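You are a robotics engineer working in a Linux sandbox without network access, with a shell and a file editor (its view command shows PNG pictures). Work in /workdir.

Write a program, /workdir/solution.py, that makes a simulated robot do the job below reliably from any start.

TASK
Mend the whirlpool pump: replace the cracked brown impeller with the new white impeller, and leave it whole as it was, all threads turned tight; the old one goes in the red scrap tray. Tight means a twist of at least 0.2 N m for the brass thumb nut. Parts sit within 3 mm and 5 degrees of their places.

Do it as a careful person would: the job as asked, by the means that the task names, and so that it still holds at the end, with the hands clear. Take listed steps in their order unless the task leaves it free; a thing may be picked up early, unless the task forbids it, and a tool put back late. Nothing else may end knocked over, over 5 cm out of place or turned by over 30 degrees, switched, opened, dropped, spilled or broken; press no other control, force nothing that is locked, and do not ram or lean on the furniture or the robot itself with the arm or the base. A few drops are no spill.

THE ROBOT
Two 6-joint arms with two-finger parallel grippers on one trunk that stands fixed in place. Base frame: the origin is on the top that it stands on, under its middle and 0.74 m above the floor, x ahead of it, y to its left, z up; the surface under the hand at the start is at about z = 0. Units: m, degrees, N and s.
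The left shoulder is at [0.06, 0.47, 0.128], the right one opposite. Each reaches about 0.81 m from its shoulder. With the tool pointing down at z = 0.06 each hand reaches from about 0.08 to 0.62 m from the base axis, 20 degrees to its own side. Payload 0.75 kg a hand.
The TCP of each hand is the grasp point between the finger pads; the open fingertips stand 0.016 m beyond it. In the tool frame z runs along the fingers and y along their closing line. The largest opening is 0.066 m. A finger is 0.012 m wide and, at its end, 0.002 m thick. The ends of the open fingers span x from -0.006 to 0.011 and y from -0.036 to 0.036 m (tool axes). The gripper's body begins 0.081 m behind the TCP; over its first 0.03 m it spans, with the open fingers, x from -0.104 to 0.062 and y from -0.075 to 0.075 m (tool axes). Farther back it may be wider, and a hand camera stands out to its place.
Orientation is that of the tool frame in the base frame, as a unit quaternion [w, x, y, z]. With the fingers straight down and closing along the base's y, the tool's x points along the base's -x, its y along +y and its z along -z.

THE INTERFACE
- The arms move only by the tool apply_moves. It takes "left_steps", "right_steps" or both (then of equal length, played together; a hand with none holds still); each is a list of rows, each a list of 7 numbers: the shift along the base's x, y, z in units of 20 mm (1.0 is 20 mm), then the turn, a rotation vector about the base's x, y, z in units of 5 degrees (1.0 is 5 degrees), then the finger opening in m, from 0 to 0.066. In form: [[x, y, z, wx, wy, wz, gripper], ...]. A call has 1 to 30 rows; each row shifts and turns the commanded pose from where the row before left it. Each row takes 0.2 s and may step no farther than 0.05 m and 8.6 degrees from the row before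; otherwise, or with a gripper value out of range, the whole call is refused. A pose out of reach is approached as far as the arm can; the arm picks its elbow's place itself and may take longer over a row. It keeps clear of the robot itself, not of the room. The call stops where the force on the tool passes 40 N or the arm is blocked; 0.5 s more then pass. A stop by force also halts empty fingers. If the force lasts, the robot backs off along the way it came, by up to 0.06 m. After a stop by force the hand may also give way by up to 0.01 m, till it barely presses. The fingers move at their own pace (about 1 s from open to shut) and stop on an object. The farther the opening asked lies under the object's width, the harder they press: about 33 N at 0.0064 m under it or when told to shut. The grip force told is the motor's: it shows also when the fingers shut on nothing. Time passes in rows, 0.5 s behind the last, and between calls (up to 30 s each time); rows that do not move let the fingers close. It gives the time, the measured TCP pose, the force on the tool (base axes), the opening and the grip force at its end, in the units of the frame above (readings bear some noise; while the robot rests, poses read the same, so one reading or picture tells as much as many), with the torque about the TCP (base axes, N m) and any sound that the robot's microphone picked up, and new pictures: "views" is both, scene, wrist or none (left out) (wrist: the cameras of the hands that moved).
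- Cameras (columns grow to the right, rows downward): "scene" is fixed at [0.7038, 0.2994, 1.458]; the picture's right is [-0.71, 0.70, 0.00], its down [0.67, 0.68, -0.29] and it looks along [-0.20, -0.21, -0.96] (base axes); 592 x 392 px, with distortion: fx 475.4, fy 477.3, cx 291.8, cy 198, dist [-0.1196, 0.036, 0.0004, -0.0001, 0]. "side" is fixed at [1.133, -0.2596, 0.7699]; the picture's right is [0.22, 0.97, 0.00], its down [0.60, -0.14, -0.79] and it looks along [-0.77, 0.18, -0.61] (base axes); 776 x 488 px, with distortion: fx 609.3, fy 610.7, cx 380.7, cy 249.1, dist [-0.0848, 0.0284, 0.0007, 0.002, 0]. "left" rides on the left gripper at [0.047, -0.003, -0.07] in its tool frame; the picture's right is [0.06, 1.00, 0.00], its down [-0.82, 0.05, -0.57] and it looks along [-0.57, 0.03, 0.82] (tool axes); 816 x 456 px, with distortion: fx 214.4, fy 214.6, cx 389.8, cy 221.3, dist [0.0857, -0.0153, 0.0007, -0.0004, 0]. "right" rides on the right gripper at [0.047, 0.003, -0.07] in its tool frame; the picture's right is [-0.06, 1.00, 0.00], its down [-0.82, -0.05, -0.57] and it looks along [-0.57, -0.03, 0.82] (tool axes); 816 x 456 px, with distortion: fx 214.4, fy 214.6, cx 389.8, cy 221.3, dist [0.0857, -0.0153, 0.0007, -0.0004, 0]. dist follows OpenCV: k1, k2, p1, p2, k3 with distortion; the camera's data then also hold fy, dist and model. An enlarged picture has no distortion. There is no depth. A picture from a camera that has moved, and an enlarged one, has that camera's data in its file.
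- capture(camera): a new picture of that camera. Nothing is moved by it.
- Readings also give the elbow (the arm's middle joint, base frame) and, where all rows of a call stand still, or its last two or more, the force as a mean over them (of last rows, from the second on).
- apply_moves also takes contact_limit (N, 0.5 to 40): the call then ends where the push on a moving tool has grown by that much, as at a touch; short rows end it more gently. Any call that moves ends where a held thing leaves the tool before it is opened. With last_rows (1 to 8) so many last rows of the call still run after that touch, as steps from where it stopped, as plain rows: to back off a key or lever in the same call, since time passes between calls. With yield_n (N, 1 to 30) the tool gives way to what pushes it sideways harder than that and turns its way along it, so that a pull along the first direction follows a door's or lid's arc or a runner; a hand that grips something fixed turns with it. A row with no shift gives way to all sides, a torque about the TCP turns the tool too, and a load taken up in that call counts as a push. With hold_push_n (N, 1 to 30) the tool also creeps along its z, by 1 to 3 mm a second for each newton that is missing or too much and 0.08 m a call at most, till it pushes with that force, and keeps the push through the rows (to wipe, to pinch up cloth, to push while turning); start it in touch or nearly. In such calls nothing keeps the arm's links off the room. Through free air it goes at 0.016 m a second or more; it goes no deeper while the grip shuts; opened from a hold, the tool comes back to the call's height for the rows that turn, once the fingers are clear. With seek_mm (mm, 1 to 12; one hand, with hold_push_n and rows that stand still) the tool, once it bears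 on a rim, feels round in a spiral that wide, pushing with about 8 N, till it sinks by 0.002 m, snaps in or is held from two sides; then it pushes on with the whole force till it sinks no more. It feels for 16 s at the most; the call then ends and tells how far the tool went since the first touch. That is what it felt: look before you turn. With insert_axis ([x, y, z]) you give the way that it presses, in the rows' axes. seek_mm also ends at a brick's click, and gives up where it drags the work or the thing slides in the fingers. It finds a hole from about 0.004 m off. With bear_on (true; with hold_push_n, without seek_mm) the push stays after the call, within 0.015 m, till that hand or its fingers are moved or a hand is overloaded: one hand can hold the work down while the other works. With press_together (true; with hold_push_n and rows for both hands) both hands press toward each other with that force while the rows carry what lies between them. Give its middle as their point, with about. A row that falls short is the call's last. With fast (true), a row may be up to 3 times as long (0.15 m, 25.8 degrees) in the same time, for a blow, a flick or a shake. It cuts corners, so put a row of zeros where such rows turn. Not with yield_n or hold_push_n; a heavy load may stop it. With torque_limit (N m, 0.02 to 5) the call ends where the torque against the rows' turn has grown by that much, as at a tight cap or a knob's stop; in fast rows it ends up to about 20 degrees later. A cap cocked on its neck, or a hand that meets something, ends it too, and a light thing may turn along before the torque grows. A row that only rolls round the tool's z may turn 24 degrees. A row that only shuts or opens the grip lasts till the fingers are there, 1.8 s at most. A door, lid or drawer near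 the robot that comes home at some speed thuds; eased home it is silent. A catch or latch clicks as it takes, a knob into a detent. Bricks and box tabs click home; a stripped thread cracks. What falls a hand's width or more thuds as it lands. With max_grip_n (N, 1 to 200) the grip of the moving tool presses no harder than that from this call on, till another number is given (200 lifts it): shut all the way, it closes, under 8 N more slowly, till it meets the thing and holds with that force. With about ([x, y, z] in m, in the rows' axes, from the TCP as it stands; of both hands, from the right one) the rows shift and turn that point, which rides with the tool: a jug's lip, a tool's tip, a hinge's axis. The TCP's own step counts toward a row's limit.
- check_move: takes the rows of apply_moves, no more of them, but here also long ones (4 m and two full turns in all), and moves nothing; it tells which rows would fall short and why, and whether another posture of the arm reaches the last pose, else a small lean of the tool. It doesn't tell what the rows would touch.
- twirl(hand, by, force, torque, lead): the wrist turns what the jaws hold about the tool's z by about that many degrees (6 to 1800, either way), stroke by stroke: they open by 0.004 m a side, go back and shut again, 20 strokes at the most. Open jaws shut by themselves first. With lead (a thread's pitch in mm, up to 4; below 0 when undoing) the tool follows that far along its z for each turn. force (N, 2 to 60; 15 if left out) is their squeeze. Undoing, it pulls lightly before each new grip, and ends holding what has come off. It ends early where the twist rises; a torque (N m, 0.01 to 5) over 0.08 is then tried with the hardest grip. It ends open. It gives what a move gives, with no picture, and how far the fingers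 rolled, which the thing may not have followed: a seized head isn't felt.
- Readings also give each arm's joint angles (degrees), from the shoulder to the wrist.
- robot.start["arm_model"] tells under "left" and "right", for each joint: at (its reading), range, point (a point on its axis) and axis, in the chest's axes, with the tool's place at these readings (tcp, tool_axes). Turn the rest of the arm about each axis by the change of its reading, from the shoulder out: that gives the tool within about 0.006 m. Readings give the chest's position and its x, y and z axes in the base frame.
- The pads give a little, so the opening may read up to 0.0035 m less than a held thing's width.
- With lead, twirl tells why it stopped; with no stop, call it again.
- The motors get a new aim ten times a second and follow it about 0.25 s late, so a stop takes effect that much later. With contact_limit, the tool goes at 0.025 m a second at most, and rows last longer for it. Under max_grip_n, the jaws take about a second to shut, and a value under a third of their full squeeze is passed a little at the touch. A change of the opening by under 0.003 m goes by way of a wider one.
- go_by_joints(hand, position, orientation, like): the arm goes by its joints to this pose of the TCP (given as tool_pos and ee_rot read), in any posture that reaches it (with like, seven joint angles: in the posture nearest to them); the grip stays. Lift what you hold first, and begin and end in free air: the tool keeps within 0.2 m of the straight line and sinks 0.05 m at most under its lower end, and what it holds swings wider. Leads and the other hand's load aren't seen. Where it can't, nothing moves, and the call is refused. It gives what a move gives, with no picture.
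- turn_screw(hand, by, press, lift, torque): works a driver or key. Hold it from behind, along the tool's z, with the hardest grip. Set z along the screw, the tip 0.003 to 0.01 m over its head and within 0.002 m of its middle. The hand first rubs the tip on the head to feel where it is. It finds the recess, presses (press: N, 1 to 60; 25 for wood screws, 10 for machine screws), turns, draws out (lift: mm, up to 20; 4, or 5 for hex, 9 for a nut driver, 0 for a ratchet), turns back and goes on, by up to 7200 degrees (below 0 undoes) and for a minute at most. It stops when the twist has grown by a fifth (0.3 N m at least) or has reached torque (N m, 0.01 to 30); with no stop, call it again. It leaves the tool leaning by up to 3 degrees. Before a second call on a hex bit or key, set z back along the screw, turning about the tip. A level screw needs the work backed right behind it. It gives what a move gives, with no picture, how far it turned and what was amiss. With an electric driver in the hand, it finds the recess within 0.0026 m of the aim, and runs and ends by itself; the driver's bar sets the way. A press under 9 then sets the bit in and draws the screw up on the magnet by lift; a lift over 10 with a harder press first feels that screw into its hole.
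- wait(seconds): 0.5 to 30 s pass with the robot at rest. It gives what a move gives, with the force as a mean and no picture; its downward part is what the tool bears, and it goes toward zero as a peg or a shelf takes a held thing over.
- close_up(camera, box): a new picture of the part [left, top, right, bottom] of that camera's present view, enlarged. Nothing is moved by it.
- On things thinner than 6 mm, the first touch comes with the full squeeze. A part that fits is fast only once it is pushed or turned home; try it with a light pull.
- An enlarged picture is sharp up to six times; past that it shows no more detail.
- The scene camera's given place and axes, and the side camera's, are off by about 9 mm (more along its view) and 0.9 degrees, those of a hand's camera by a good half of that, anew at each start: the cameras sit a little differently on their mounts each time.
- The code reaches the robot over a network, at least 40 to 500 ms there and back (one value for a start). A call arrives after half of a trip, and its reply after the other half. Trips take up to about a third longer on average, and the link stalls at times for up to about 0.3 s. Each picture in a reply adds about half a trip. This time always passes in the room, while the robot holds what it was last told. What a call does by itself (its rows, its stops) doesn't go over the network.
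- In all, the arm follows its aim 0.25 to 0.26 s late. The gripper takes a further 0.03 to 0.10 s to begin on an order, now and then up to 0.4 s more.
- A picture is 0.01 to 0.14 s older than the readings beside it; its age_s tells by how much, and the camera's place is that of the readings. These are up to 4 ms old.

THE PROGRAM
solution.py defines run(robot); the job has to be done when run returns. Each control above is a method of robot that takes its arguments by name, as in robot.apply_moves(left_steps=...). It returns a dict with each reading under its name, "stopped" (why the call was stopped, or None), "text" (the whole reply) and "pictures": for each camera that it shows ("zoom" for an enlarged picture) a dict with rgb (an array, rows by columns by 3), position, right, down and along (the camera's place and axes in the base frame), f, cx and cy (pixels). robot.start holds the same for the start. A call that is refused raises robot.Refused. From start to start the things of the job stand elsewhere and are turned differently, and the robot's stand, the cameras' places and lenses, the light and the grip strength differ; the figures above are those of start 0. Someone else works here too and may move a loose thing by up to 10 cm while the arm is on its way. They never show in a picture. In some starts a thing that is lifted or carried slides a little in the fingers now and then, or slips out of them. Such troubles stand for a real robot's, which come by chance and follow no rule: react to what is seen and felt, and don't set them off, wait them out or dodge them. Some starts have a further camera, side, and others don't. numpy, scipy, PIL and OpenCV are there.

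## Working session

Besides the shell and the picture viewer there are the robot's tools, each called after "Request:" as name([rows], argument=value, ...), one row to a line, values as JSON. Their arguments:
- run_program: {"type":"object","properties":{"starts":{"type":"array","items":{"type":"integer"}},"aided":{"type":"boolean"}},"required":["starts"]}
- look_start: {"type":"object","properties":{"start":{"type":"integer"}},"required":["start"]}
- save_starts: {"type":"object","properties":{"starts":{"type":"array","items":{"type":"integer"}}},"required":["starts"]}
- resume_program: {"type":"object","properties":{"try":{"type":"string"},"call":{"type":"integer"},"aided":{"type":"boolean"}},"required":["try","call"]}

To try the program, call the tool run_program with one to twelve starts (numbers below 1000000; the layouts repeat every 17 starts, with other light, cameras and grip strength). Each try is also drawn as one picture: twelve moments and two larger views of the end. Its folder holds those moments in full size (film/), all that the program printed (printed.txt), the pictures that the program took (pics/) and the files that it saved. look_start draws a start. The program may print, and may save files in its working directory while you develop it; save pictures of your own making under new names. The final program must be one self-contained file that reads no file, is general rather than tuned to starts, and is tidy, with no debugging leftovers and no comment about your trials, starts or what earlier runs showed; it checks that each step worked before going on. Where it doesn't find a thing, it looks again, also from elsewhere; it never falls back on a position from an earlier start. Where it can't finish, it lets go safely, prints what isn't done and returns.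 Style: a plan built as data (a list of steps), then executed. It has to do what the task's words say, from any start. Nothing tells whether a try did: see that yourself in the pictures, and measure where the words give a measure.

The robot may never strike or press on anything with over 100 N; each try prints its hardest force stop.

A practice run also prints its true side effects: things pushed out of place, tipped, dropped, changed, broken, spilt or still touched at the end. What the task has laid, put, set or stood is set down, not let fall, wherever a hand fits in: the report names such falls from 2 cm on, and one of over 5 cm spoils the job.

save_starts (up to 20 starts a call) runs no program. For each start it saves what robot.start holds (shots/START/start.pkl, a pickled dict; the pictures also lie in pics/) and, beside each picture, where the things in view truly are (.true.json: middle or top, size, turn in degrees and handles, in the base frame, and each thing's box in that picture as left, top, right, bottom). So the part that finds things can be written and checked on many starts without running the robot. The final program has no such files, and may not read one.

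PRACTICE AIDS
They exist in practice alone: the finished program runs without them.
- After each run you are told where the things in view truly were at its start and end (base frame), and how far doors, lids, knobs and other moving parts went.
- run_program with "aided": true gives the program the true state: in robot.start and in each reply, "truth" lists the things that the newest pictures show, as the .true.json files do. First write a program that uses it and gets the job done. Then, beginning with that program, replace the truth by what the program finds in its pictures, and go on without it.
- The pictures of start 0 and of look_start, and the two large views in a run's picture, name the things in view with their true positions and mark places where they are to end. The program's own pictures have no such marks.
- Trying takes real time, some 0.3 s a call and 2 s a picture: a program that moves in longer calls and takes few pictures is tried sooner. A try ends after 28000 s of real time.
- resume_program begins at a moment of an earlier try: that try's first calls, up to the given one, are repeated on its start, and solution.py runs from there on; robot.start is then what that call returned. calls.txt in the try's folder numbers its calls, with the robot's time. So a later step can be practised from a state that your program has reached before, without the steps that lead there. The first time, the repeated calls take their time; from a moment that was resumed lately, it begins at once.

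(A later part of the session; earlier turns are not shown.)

View /workdir/pics/a.png

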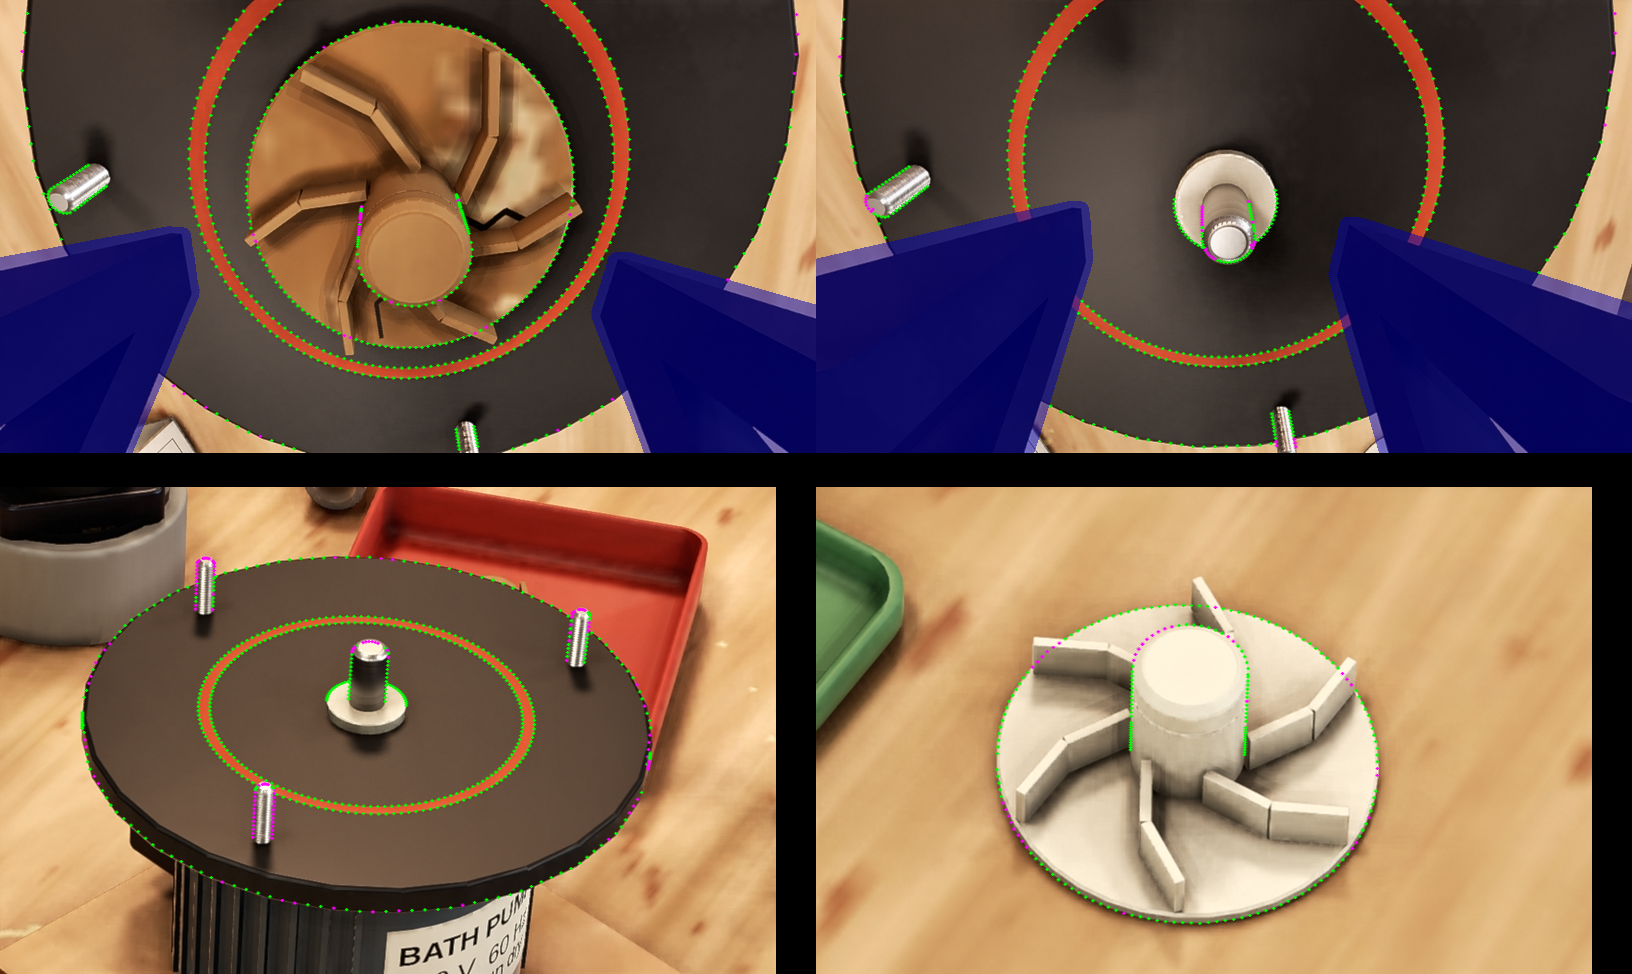

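```bash
cd /workdir && ls && wc -l src/* exp/* && cat src/a_geom.py src/b_fit.py
```

```text
__pycache__
exp
g0.pkl
lay.py
mk.sh
mont.py
pics
reach.py
runs
shots
solution.py
src
start0
t1.py
t2.py
t3.py
t4.py
t5.py
t6.py
t7.py
t8.py
vt.py
   69 src/a_geom.py
  289 src/b_fit.py
   34 src/c_shapes.py
  192 src/d_arm.py
   37 exp/dbg.py
   73 exp/e1.py
   18 exp/e2.py
   58 exp/e3.py
   27 exp/kin.py
   58 exp/lib0.py
  855 total
import cv2
import numpy as np
from scipy.optimize import least_squares
from scipy.spatial.transform import Rotation

MM = 0.001
UP = np.array([0.0, 0.0, 1.0])


# ---------------------------------------------------------------- poses

def pose(position=(0, 0, 0), rotation=None):
    """A 4 x 4 pose from a position and a 3 x 3 rotation."""
    matrix = np.eye(4)
    matrix[:3, 3] = position
    if rotation is not None:
        matrix[:3, :3] = rotation
    return matrix


def turn(vector):
    """The rotation matrix of a rotation vector given in degrees."""
    return cv2.Rodrigues(np.radians(np.asarray(vector, float)))[0]


def turn_vector(rotation):
    return Rotation.from_matrix(rotation[:3, :3]).as_rotvec(degrees=True)


def upright(position, yaw=0.0):
    return pose(position, turn([0, 0, yaw]))


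def inverse(matrix):
    return pose(-matrix[:3, :3].T @ matrix[:3, 3], matrix[:3, :3].T)


def carry(matrix, points):
    return np.asarray(points) @ matrix[:3, :3].T + matrix[:3, 3]


def yaw_of(matrix):
    return np.degrees(np.arctan2(matrix[1, 0] - matrix[0, 1], matrix[0, 0] + matrix[1, 1]))


def tilt_of(matrix):
    return np.degrees(np.arccos(np.clip(matrix[2, 2], -1, 1)))


def heading(angle):
    return np.array([np.cos(np.radians(angle)), np.sin(np.radians(angle)), 0.0])


def bearing(vector):
    return np.degrees(np.arctan2(vector[1], vector[0]))


def wrap(angle):
    return (angle + 180) % 360 - 180


def norm(vector):
    return float(np.linalg.norm(vector))




def unit(vectors):
    return vectors / (np.linalg.norm(vectors, axis=-1, keepdims=True) + 1e-12)
# ---------------------------------------------------------------- pictures

class View:
    """One picture with its lens and the pose that the robot tells for its camera."""

    def __init__(self, picture):
        self.rgb = np.asarray(picture["rgb"])
        self.size = np.array(self.rgb.shape[1::-1])
        self.focal = np.array([picture["f"], picture.get("fy", picture["f"])], float)
        self.centre = np.array([picture["cx"], picture["cy"]], float)
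        self.dist = np.asarray(picture.get("dist", np.zeros(5)), float)
        u, _, vt = np.linalg.svd(np.column_stack([picture[k] for k in ("right", "down", "along")]))
        self.pose = pose(picture["position"], u @ vt)
        self.smooth = cv2.GaussianBlur(self.rgb.astype(np.float32), (0, 0), 0.8)
        self.hidden = np.zeros(self.rgb.shape[:2], np.uint8)
        self.maps = {}

    def project(self, points):
        """Pixels of points in the camera's frame; what the lens can't see lands far outside."""
        points = np.asarray(points, float)
        xy = points[..., :2] / np.maximum(points[..., 2:], 1e-3)
        x, y = xy[..., 0], xy[..., 1]
        k1, k2, p1, p2, k3 = self.dist
        r2 = np.minimum(x * x + y * y, 4.5)
        gain = 1 + r2 * (k1 + r2 * (k2 + r2 * k3))
        bent = np.stack([x * gain + 2 * p1 * x * y + p2 * (r2 + 2 * x * x),
                         y * gain + p1 * (r2 + 2 * y * y) + 2 * p2 * x * y], -1)
        return bent * self.focal + self.centre

    def rays(self, pixels):
        """Directions of pixels in the camera's frame, at unit depth."""
        pixels = np.asarray(pixels, float)
        rays = np.concatenate([(pixels - self.centre) / self.focal, np.ones(pixels.shape[:-1] + (1,))], -1)
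        for _ in range(12):
            rays[..., :2] -= 0.8 * (self.project(rays) - pixels) / self.focal
        return rays

    def shows(self, pixels, margin=3):
        inside = np.all((pixels > margin) & (pixels < self.size - 1 - margin), -1)
        spot = np.where(inside[..., None], pixels, 0).round().astype(int)
        return inside & (self.hidden[spot[..., 1], spot[..., 0]] == 0)

    def edge_maps(self, blur):
        """For 16 directions of brightening, then 16 of either sign: how near such an edge runs, from 0 to 1."""
        if blur not in self.maps:
            dx, dy = (cv2.Sobel(self.smooth, cv2.CV_32F, i, 1 - i, scale=0.125) for i in (1, 0))
            channel = np.argmax(dx * dx + dy * dy, 2)[..., None]
            sign = np.sign(np.take_along_axis(dx, channel, 2)[..., 0] * dx.sum(2)
                           + np.take_along_axis(dy, channel, 2)[..., 0] * dy.sum(2))
            dx, dy = (np.take_along_axis(d, channel, 2)[..., 0] * sign for d in (dx, dy))
            strength = np.hypot(dx, dy) / (0.6 + self.smooth.mean(2) / 250) * (self.hidden == 0)
            worth, angle = strength ** 2 / (strength ** 2 + 64), np.arctan2(dy, dx)
            disc = cv2.getStructuringElement(cv2.MORPH_ELLIPSE, (2 * blur + 1,) * 2)
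            maps = [worth * np.maximum(np.cos(angle - k * np.pi / 8), 0) ** 12 for k in range(16)]
            maps = [cv2.GaussianBlur(cv2.dilate(m.astype(np.float32), disc), (0, 0), 0.6 * blur) for m in maps]
            self.maps[blur] = np.array(maps + [np.maximum(maps[k], maps[k - 8]) for k in range(16)])
        return self.maps[blur]

    def sample(self, pixels, image=None):
        grid = np.asarray(pixels, np.float32)
        return cv2.remap(self.smooth if image is None else image, grid[..., 0], grid[..., 1],
                         cv2.INTER_LINEAR, borderMode=cv2.BORDER_REPLICATE)


# ---------------------------------------------------------------- shapes and their edges

class Lathe:
    """A turned body. Its profile lists (radius, height, mark) in mm, up the outside and in over the top.

    Marks: "o" an edge only where it is an outline, "e" also where both of its faces show, "x" never.
    A further "+" or "-" tells that the picture gets brighter or darker away from the axis.
    """

    def __init__(self, profile, place=np.eye(4), facets=0, arc=None, solid=True, walls=True):
        self.profile, self.place, self.facets, self.arc = profile, place, facets, arc
        self.walls = walls
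        self.points = np.array([p[:2] for p in profile], float) * MM
        self.middle = carry(place, [0, 0, self.points[:, 1].mean()])
        step = np.diff(self.points, axis=0)
        normals = np.column_stack([step[:, 1], -step[:, 0]]) / np.hypot(*step.T)[:, None]
        self.normals = np.vstack([[0, -1], normals, [0, 1]])
        slim = np.cos(np.pi / facets) if facets else 1.0
        self.drums = [(min(a[0], b[0]) * slim, a[1], b[1]) for a, b in zip(self.points, self.points[1:])
                      if solid and b[1] > a[1]]

    def moved(self, place):
        return Lathe(self.profile, place @ self.place, self.facets, self.arc, bool(self.drums), self.walls)

    def edges(self, eye):
        """Rows of point, tangent, point just clear of the surface, brightness step and whether it shows."""
        eye = carry(inverse(self.place), eye)
        rows = []
        for i, ((r, z), (_, _, mark)) in enumerate(zip(self.points, self.profile)):
            sign = ("+" in mark) - ("-" in mark)
            if "x" not in mark:
                rows.append(self._ring(eye, r, z, self.normals[i], self.normals[i + 1], mark, sign))
            if self.walls and i and z - self.points[i - 1, 1] > 4 * MM and r == self.points[i - 1, 0]:
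                rows.append(self._wall(eye, r, self.points[i - 1, 1], z, sign))
        if not rows:
            return np.zeros((0, 11))
        rows = np.vstack(rows)
        rows[:, 0:3] = carry(self.place, rows[:, 0:3])
        rows[:, 3:6] = rows[:, 3:6] @ self.place[:3, :3].T
        rows[:, 6:9] = carry(self.place, rows[:, 6:9])
        return rows

    def _ring(self, eye, r, z, below, above, mark, sign):
        count = 24 * int(np.clip(round(r / (8 * MM)) + 1, 1, 6))
        angle = (np.arange(count) + 0.5) * 2 * np.pi / count
        facing, radius = angle, np.full(count, r)
        if self.facets:
            pitch = 2 * np.pi / self.facets
            facing = (np.floor(angle / pitch) + 0.5) * pitch
            radius = r * np.cos(pitch / 2) / np.cos(angle - facing)
        out = np.column_stack([np.cos(facing), np.sin(facing), np.zeros(count)])
        points = np.column_stack([radius * np.cos(angle), radius * np.sin(angle), np.full(count, z)])
        sight = eye - points
        sight /= np.linalg.norm(sight, axis=1)[:, None]
        faces = [n[0] * out + n[1] * UP for n in (below, above)]
        lit = [np.sum(face * sight, 1) for face in faces]
        shows = (np.maximum(*lit) > 0) if "e" in mark else (lit[0] * lit[1] < 0)
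        if self.arc:
            shows &= np.abs(wrap(np.degrees(angle))) <= self.arc
        clear = points + 0.8 * MM * (faces[0] + faces[1])
        return np.column_stack([points, np.cross(UP, out), clear, np.full(count, sign), shows])

    @staticmethod
    def _wall(eye, r, low, high, sign):
        heights = np.linspace(low + MM, high - MM, 12)
        spread = np.degrees(np.arccos(min(1.0, r / max(norm(eye[:2]), 1e-6))))
        rows = []
        for side in (-1, 1):
            out = heading(bearing(eye) + side * spread)
            points = r * out + heights[:, None] * UP
            rows.append(np.column_stack([points, np.tile(side * UP, (12, 1)), points + 0.8 * MM * out,
                                         np.full(12, sign), np.full(12, spread > 25)]))
        return np.vstack(rows)

    def blocks(self, points, eye):
        """Which of the sight lines from the points to the eye pass through this body."""
        back = inverse(self.place)
        start = carry(back, points)
        way = carry(back, eye) - start
        a = np.sum(way[:, :2] ** 2, 1) + 1e-12
        middle = -np.sum(way[:, :2] * start[:, :2], 1) / a
        miss = np.sum((start[:, :2] + middle[:, None] * way[:, :2]) ** 2, 1)
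        rise = np.where(np.abs(way[:, 2]) < 1e-9, 1e-9, way[:, 2])
        blocked = np.zeros(len(start), bool)
        for r, low, high in self.drums:
            half = np.sqrt(np.maximum(r * r - miss, 0) / a)
            t0, t1 = (low - start[:, 2]) / rise, (high - start[:, 2]) / rise
            enter = np.maximum(np.maximum(middle - half, np.minimum(t0, t1)), 0)
            blocked |= enter < np.minimum(middle + half, np.maximum(t0, t1))
        return blocked


class Ridge:
    """A straight edge between two points (mm), brighter on its right hand as the picture shows it."""

    drums = ()

    def __init__(self, start, end, count):
        self.ends, self.count = np.array([start, end], float) * MM, count
        self.middle = self.ends.mean(0)

    def edges(self, eye):
        points = np.linspace(*self.ends, self.count + 2)[1:-1]
        way = (self.ends[1] - self.ends[0]) / norm(self.ends[1] - self.ends[0])
        return np.column_stack([points, np.tile(way, (self.count, 1)), points, np.ones((self.count, 2))])


def moved(shape, place):
    return [body.moved(place) for body in shape]


def outline(shape, eye, screens=()):
    """The edge rows of a shape, with those marked as not showing that it or a screen hides."""
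    rows = np.vstack([body.edges(eye) for body in shape])
    for body in [*shape, *screens]:
        if body.drums:
            seen = np.flatnonzero(rows[:, 10])
            rows[seen[body.blocks(rows[seen, 6:9], eye)], 10] = 0
    return rows


def trace(view, rows, at):
    """Pixels and picture normals (pointing away from the body's axis) of edge rows, and which of them show."""
    points = carry(at, rows[:, :3])
    pixels = view.project(points)
    along = view.project(points + 1e-4 * rows[:, 3:6] @ at[:3, :3].T) - pixels
    normals = np.column_stack([-along[:, 1], along[:, 0]]) / (np.hypot(*along.T)[:, None] + 1e-12)
    return pixels, normals, (rows[:, 10] > 0) & (points[:, 2] > 0.01) & view.shows(pixels)


def match_edges(view, pixels, normals, signs, reach):
    """For each model point: the offset along its normal to the likeliest picture edge, and that edge's worth."""
    half = int(np.ceil(2.5 * reach)) + 2
    offsets = np.arange(-half, half + 1.0)
    line = pixels[:, None] + offsets[None, :, None] * normals[:, None]
    across = np.column_stack([normals[:, 1], -normals[:, 0]])[:, None]
    colours = sum(view.sample(line + k * across) for k in (-1.5, 0, 1.5)) / 3
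    slope = (colours[:, 2:] - colours[:, :-2]) / 2
    strength = np.sqrt(np.mean(slope ** 2, 2)) / (0.6 + colours[:, 1:-1].mean(2) / 250)
    strength *= slope.sum(2) * signs[:, None] >= 0
    before, here, after = strength[:, :-2], strength[:, 1:-1], strength[:, 2:]
    peaks = (here >= before) & (here > after) & (here > 2.0) & view.shows(line[:, 2:-2], 1)
    place = offsets[2:-2] + 0.5 * (before - after) / np.minimum(before - 2 * here + after, -1e-6) * peaks
    worth = peaks * here / (here + 10.0)
    best = np.argmax(worth * np.exp(-0.5 * (place / reach) ** 2), 1)
    index = np.arange(len(pixels))
    return place[index, best], worth[index, best]


def nudge(at, step, pivot):
    """A pose turned (degrees) about a pivot of its own frame and shifted (mm), both in its own axes."""
    spin = turn(step[3:])
    return at @ pose(pivot - spin @ pivot + step[:3] * MM, spin)


def fit_shape(views, shape, guess, slack, reaches=(6, 4, 3, 2, 1.5, 1, 1), screens=()):
    """The pose of a shape in the camera's frame that lays its edges on those of the views.

    slack gives how far the guess may be off: three shifts (mm) and three turns (degrees) in the shape's axes.
    Returns the pose, the share of the edges in view that were matched, and how many those are.
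    """
    pivot = np.mean([body.middle for body in shape], 0)
    state, slack = np.zeros(6), np.maximum(slack, 1e-3)
    share, count = 0.0, 0
    for reach in reaches:
        at = nudge(guess, state, pivot)
        rows = outline(shape, inverse(at)[:3, 3], screens)
        slopes, gaps, worths = [], [], []
        for view in views:
            pixels, normals, seen = trace(view, rows, at)
            if seen.sum() < 5:
                continue
            pixels, normals, points = pixels[seen], normals[seen], rows[seen, :3]
            gap, worth = match_edges(view, pixels, normals, rows[seen, 9], reach)
            moves = [view.project(carry(nudge(guess, state + 0.01 * e, pivot), points)) - pixels for e in np.eye(6)]
            slopes.append(np.column_stack([np.sum(m * normals, 1) / 0.01 for m in moves]))
            gaps.append(gap)
            worths.append(worth)
        if not gaps:
            return at, 0.0, 0
        slopes, gaps, worths = np.vstack(slopes), np.concatenate(gaps), np.concatenate(worths)
        step = np.zeros(6)
        for _ in range(4):
            rest = gaps - slopes @ step
            weights = 0.15 * worths / reach ** 2 / (1 + (rest / (0.7 * reach)) ** 2) ** 2
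            step = np.linalg.solve(slopes.T @ (weights[:, None] * slopes) + np.diag(slack ** -2.0),
                                   slopes.T @ (weights * gaps) - state / slack ** 2)
        state += step
        hits = np.minimum(worths / 0.35, 1) * np.exp(-0.5 * ((gaps - slopes @ step) / reach) ** 2)
        share, count = float(hits.mean()), len(gaps)
    return nudge(guess, state, pivot), share, count


def search_shape(view, shape, guesses, span, blur=3, keep=4, screens=()):
    """The best few poses among the guesses, each shifted in its own xy plane by up to span (m)."""
    maps, found = view.edge_maps(blur), []
    for guess in guesses:
        rows = outline(shape, inverse(guess)[:3, 3], screens)
        rows = rows[rows[:, 10] > 0]
        rows = rows[np.linspace(0, len(rows) - 1, min(len(rows), 220)).astype(int)]
        _, normals, _ = trace(view, rows, guess)
        bins = np.round(np.arctan2(normals[:, 1], normals[:, 0]) * 8 / np.pi).astype(int)
        bins = np.where(rows[:, 9] == 0, bins % 16 + 16, (bins + 8 * (rows[:, 9] < 0)) % 16)
        points = carry(guess, rows[:, :3])
        pitch = 1.2 * blur * max(np.median(points[:, 2]), 0.05) / view.focal[0]
        ticks = np.arange(-np.ceil(span / pitch), np.ceil(span / pitch) + 1) * pitch
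        shifts = np.stack(np.meshgrid(ticks, ticks, [0.0]), -1)[:, :, 0]
        pixels = view.project(points + (shifts @ guess[:3, :3].T)[:, :, None])
        seen = view.shows(pixels)
        spot = np.where(seen[..., None], pixels, 0).round().astype(int)
        score = np.where(seen, maps[bins, spot[..., 1], spot[..., 0]], 0.25).mean(2).astype(np.float32)
        for j, i in np.argwhere(score >= cv2.dilate(score, np.ones((5, 5), np.uint8))):
            found.append((score[j, i], guess @ pose(shifts[j, i])))
    found.sort(key=lambda item: -item[0])
    return [at for _, at in found[:keep]]


def find_shape(view, shape, guesses, span, slack, blur=3, keep=4, screens=()):
    """Searches for a shape and fits it; gives what fit_shape gives for the best match."""
    reaches = tuple(blur * k for k in (2.5, 2, 1.5, 1.2, 1)) + (2, 1.5, 1, 1)
    fits = [fit_shape([view], shape, at, slack, reaches, screens)
            for at in search_shape(view, shape, guesses, span, blur, keep, screens)]
    return max(fits, key=lambda fit: (fit[1] - 0.25) * np.sqrt(fit[2]))
```

```bash
cd /workdir && cat src/c_shapes.py src/d_arm.py
```

```text
# ---------------------------------------------------------------- the things of the job (lengths in mm)

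DECK = 135 * MM
STUDS = [upright(78 * MM * heading(angle), angle) for angle in (90, -20, 200)]

FLANGE = [Lathe([(93.5, -8.5, "o+"), (93.5, 0, "o+")], facets=24)]
COVER = [
    Lathe([(60, 0, "e-"), (60, 6, "o-"), (52.9, 6, "x"), (52.9, 24.7, "o"), (49.4, 29, "o"), (24.9, 29, "x"),
           (24.9, 64, "o"), (20, 64, "e+")], facets=32),
    Lathe([(13.5, 54, "x"), (13.5, 91.7, "o"), (9, 91.7, "e+")], pose([0, 0, 15.7 * MM], turn([90, 0, 0]))),
    *[Lathe([(13, 0, "o"), (13, 6, "o")], stud, arc=115) for stud in STUDS],
]
NUT = [Lathe([(7.35, 0, "e"), (7.35, 24.5, "x"), (13.05, 24.5, "o"), (13.05, 38, "o"), (3.1, 38, "e+")])]
IMPELLER = [Lathe([(40, 0, "o"), (40, 3, "o"), (12, 3, "x"), (12, 30, "o"), (10, 32, "o")])]


def finger_edges(opening):
    """The edges of both fingertips as the hand camera sees them, in the tool's frame."""
    edges, y = [], opening / 2 / MM + 0.2
    for side in (-1, 1):
        near, far, back = (7.5, side * y, 16), (-2.3, side * y, 16), (7.5, side * (y + 1.5), 16)
        for start, end, count in ((far, near, 16), ((-12.4, side * (y + 2.6), -14), far, 24),
                                  (near, back, 2), (back, (13.7, side * (y + 14), -14), 24)):
            edges.append(Ridge(start, end, count) if side < 0 else Ridge(end, start, count))
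    return edges


def finger_outline(opening, side):
    corners = np.array([[-2.3, 0, 16], [7.5, 0, 16], [7.5, 2, 16], [17, 18, -25], [30, 40, -50], [0, 60, -60],
                        [-19, 3, -50]]) * MM + [0, opening / 2, 0]
    corners *= [1, side, 1]
    return np.vstack([np.linspace(a, b, 8) for a, b in zip(corners, np.roll(corners, -1, 0))])


# ---------------------------------------------------------------- the arms

OPEN = 0.066
DOWN = np.diag([-1.0, 1.0, -1.0])
RUN_UP = (0.5, -2.2, -2.4, 1.2, 1.6, 1.2)


class Trouble(Exception):
    """A step did not come out as it should."""


def grip_pose(point, yaw, lean=0.0):
    """The tool at a point, fingers down and leaning forward about their closing line, its front toward yaw."""
    return pose(point, turn([0, 0, yaw]) @ turn([0, -lean, 0]) @ DOWN)


def shifted(at, shift):
    return pose(at[:3, 3] + shift, at[:3, :3])


def between(start, end, length=0.03, angle=8.0):
    """Evenly spaced poses on the straight way from start (left out) to end."""
    shift, spin = end[:3, 3] - start[:3, 3], turn_vector(end @ inverse(start))
    count = int(max(1, np.ceil(norm(shift) / length), np.ceil(norm(spin) / angle)))
    return [pose(start[:3, 3] + shift * k / count, turn(spin * k / count) @ start[:3, :3])
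            for k in range(1, count + 1)]


class Arm:
    """One arm with its gripper and its hand camera.

    Poses are given as the tool truly stands. The motors' readings are off from that by a small turn, the twist,
    which is measured from things that are known to stand upright.
    """

    def __init__(self, robot, side):
        self.robot, self.side = robot, side
        start, model = robot.start, robot.start["arm_model"][side]
        chest = pose(start["chest position"], np.array(start["chest axes"]).T)
        _, self.shoulder, _, elbow, _, wrist, _, tcp = carry(chest, [*model["point"], model["tcp"]])
        self.upper, self.fore, self.palm = norm(elbow - self.shoulder), norm(wrist - elbow), norm(tcp - wrist)
        self.twist, self.lag = np.eye(3), np.eye(4)
        self.note(start)
        self.aim, self.opening = self.read, OPEN
        self.mount = inverse(self.read) @ View(start["pictures"][side]).pose

    def note(self, reply):
        w, x, y, z = reply[self.side + "_ee_rot"]
        self.read = pose(reply[self.side + "_tool_pos"], Rotation.from_quat([x, y, z, w]).as_matrix())
        self.width = reply[self.side + "_width"]
        self.torque = np.array(reply[self.side + "_wrist_torque"])
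        self.reply = reply

    @property
    def tool(self):
        return pose(self.read[:3, 3], self.twist @ self.read[:3, :3])

    @property
    def camera(self):
        return self.tool @ self.mount

    def as_read(self, at):
        return pose(at[:3, 3], self.twist.T @ at[:3, :3])

    def skeleton(self, tools):
        """Elbow, wrist and the six joint axes for a stack of tool poses."""
        wrist = tools[..., :3, 3] - self.palm * tools[..., :3, 2]
        span = wrist - self.shoulder
        length = np.linalg.norm(span, axis=-1, keepdims=True)
        side = unit(np.cross(UP, span))
        ahead = np.minimum((self.upper ** 2 - self.fore ** 2 + length ** 2) / (2 * length), self.upper)
        elbow = self.shoulder + (ahead * span + np.sqrt(self.upper ** 2 - ahead ** 2) * np.cross(span, side)) / length
        fore = unit(wrist - elbow)
        return elbow, wrist, (UP, side, side, fore, unit(np.cross(fore, tools[..., :3, 2])), tools[..., :3, 2])

    def send(self, aims, **limits):
        """Plays one row for each commanded pose; gives the reason if the robot stopped early."""
        rows = []
        for aim in aims:
            shift, spin = aim[:3, 3] - self.aim[:3, 3], turn_vector(aim @ inverse(self.aim))
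            rows.append([*map(float, shift / 0.02), *map(float, spin / 5), float(self.opening)])
            self.aim = aim
        for first in range(0, len(rows), 30):
            self.note(self.robot.apply_moves(**{self.side + "_steps": rows[first:first + 30]}, **limits))
            if self.reply["stopped"]:
                self.aim = self.read
                return self.reply["stopped"]
        return None

    def glide(self, aims, length=0.03, **limits):
        """Moves the commanded pose through these, in rows that the robot accepts."""
        rows = [self.aim]
        for aim in aims:
            rows += between(rows[-1], aim, length)
        return self.send(rows[1:], **limits)

    def follow(self, poses, length=0.03):
        stopped = self.glide([self.as_read(at) for at in poses], length)
        if stopped:
            raise Trouble(f"the {self.side} arm was stopped: {stopped}")

    def shift(self, shift, length=0.01, **limits):
        return self.glide([shifted(self.aim, shift)], length, **limits)

    def squeeze(self, opening):
        self.opening = opening
        self.send([self.aim])

    def roll(self, angle, pace=22.0, **limits):
        """Rolls the wrist alone, counterclockwise as seen from behind the hand."""
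        count = int(np.ceil(abs(angle) / pace))
        return self.send([self.aim @ upright((0, 0, 0), -angle * k / count) for k in range(1, count + 1)], **limits)

    def leading(self, target):
        """The command that brings the tool to a target if it lags as it last did."""
        return pose(target[:3, 3] + self.lag[:3, 3], self.lag[:3, :3] @ self.twist.T @ target[:3, :3])

    def settle(self, target, tolerance=0.35 * MM, tries=3):
        """Brings the tool exactly to a pose close by.

        Friction holds each joint anywhere within a band. So all of them come in from the same side each time, the
        side from which they come when the tool is lowered, and the lag of one run is taken up in the next.
        """
        for _ in range(tries):
            aim = self.leading(target)
            elbow, wrist, axes = self.skeleton(aim)
            back = np.eye(4)
            for point, axis, angle in zip((self.shoulder, self.shoulder, elbow, wrist, wrist, wrist), axes, RUN_UP):
                back = back @ pose(point, turn(axis * angle)) @ pose(-point)
            rows = between(self.aim, back @ aim)
            stopped = self.send(rows + rows[-1:] + between(rows[-1], aim, 0.012))
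            if stopped:
                raise Trouble(f"the {self.side} arm was stopped: {stopped}")
            self.lag = pose(aim[:3, 3] - self.read[:3, 3], aim[:3, :3] @ self.read[:3, :3].T)
            miss = self.read[:3, 3] - target[:3, 3]
            print("      miss", mm(miss), turn_vector(self.tool @ inverse(target)).round(2), 'lag', mm(self.lag[:3,3]), self.reply[self.side+'_force'])
            if norm(miss[:2]) < tolerance and abs(miss[2]) < 4 * tolerance:
                return

    def look(self, point=None, radius=0.0):
        """A picture of the hand camera with the fingers masked; with a point, an enlarged one round that."""
        if point is None:
            self.lens = view = View(self.robot.capture(camera=self.side)["pictures"][self.side])
        else:
            view = close_up(self.robot, self.side, self.lens, carry(inverse(self.camera), point), radius)
        for side in (-1, 1):
            outline_ = view.project(carry(inverse(self.mount), finger_outline(self.width, side)))
            corners = [np.clip(outline_, -20000, 20000).astype(np.int32)]
            cv2.fillPoly(view.hidden, corners, 1)
            cv2.polylines(view.hidden, corners, True, 1, int(3 + 0.02 * view.focal[0]))
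        return view

    def calibrate(self):
        """Measures from the fingertips where the hand camera truly sits; gives how well they were seen."""
        self.lens = View(self.robot.capture(camera=self.side)["pictures"][self.side])
        edges, told = finger_edges(self.width), inverse(self.mount)
        slack = np.array([8, 8, 8, 0.3, 0.3, 0.3])
        at, _, _ = find_shape(self.lens, edges, [told @ pose([0, 0, z * MM]) for z in range(-16, 17, 2)], 0.016,
                              slack, blur=2, keep=5)
        zoom = close_up(self.robot, self.side, self.lens, carry(at, [0, 0, 0.004]), 0.024)
        at, share, _ = fit_shape([self.lens, zoom], edges, pose(at[:3, 3], told[:3, :3]), slack, (4, 3, 2, 1.5, 1, 1))
        self.mount = inverse(at)
        return share

    def fit(self, views, shape, guess, slack, screens=(), reaches=(6, 4, 3, 2, 1.5, 1, 1)):
        at, share, count = fit_shape(views, shape, inverse(self.camera) @ guess, np.array(slack, float), reaches,
                                     screens)
        return self.camera @ at, share, count

    def find(self, view, shape, guesses, span, slack, screens=()):
        at, share, count = find_shape(view, shape, [inverse(self.camera) @ guess for guess in guesses], span,
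                                      np.array(slack, float), screens=screens)
        return self.camera @ at, share, count

    def level(self, at):
        """Corrects the twist by a thing, seen at this pose, that truly stands upright; gives its pose anew."""
        in_tool = inverse(self.tool) @ at
        axis = (self.read @ in_tool)[:3, 2]
        way = np.cross(axis, UP)
        self.twist = turn(way / max(norm(way), 1e-9) * np.degrees(np.arctan2(norm(way), axis[2])))
        return self.tool @ in_tool


def close_up(robot, camera, lens, point, radius):
    """An enlarged picture round a point that is given in the camera's frame."""
    half = np.clip(lens.focal[0] * radius / max(point[2], 0.02), lens.size[1] / 12, lens.size[1] / 2)
    half = half * lens.size / lens.size[1]
    middle = np.clip(lens.project(point), half, lens.size - half)
    box = [int(round(edge)) for edge in (*(middle - half), *(middle + half))]
    return View(robot.close_up(camera=camera, box=box)["pictures"]["zoom"])
```

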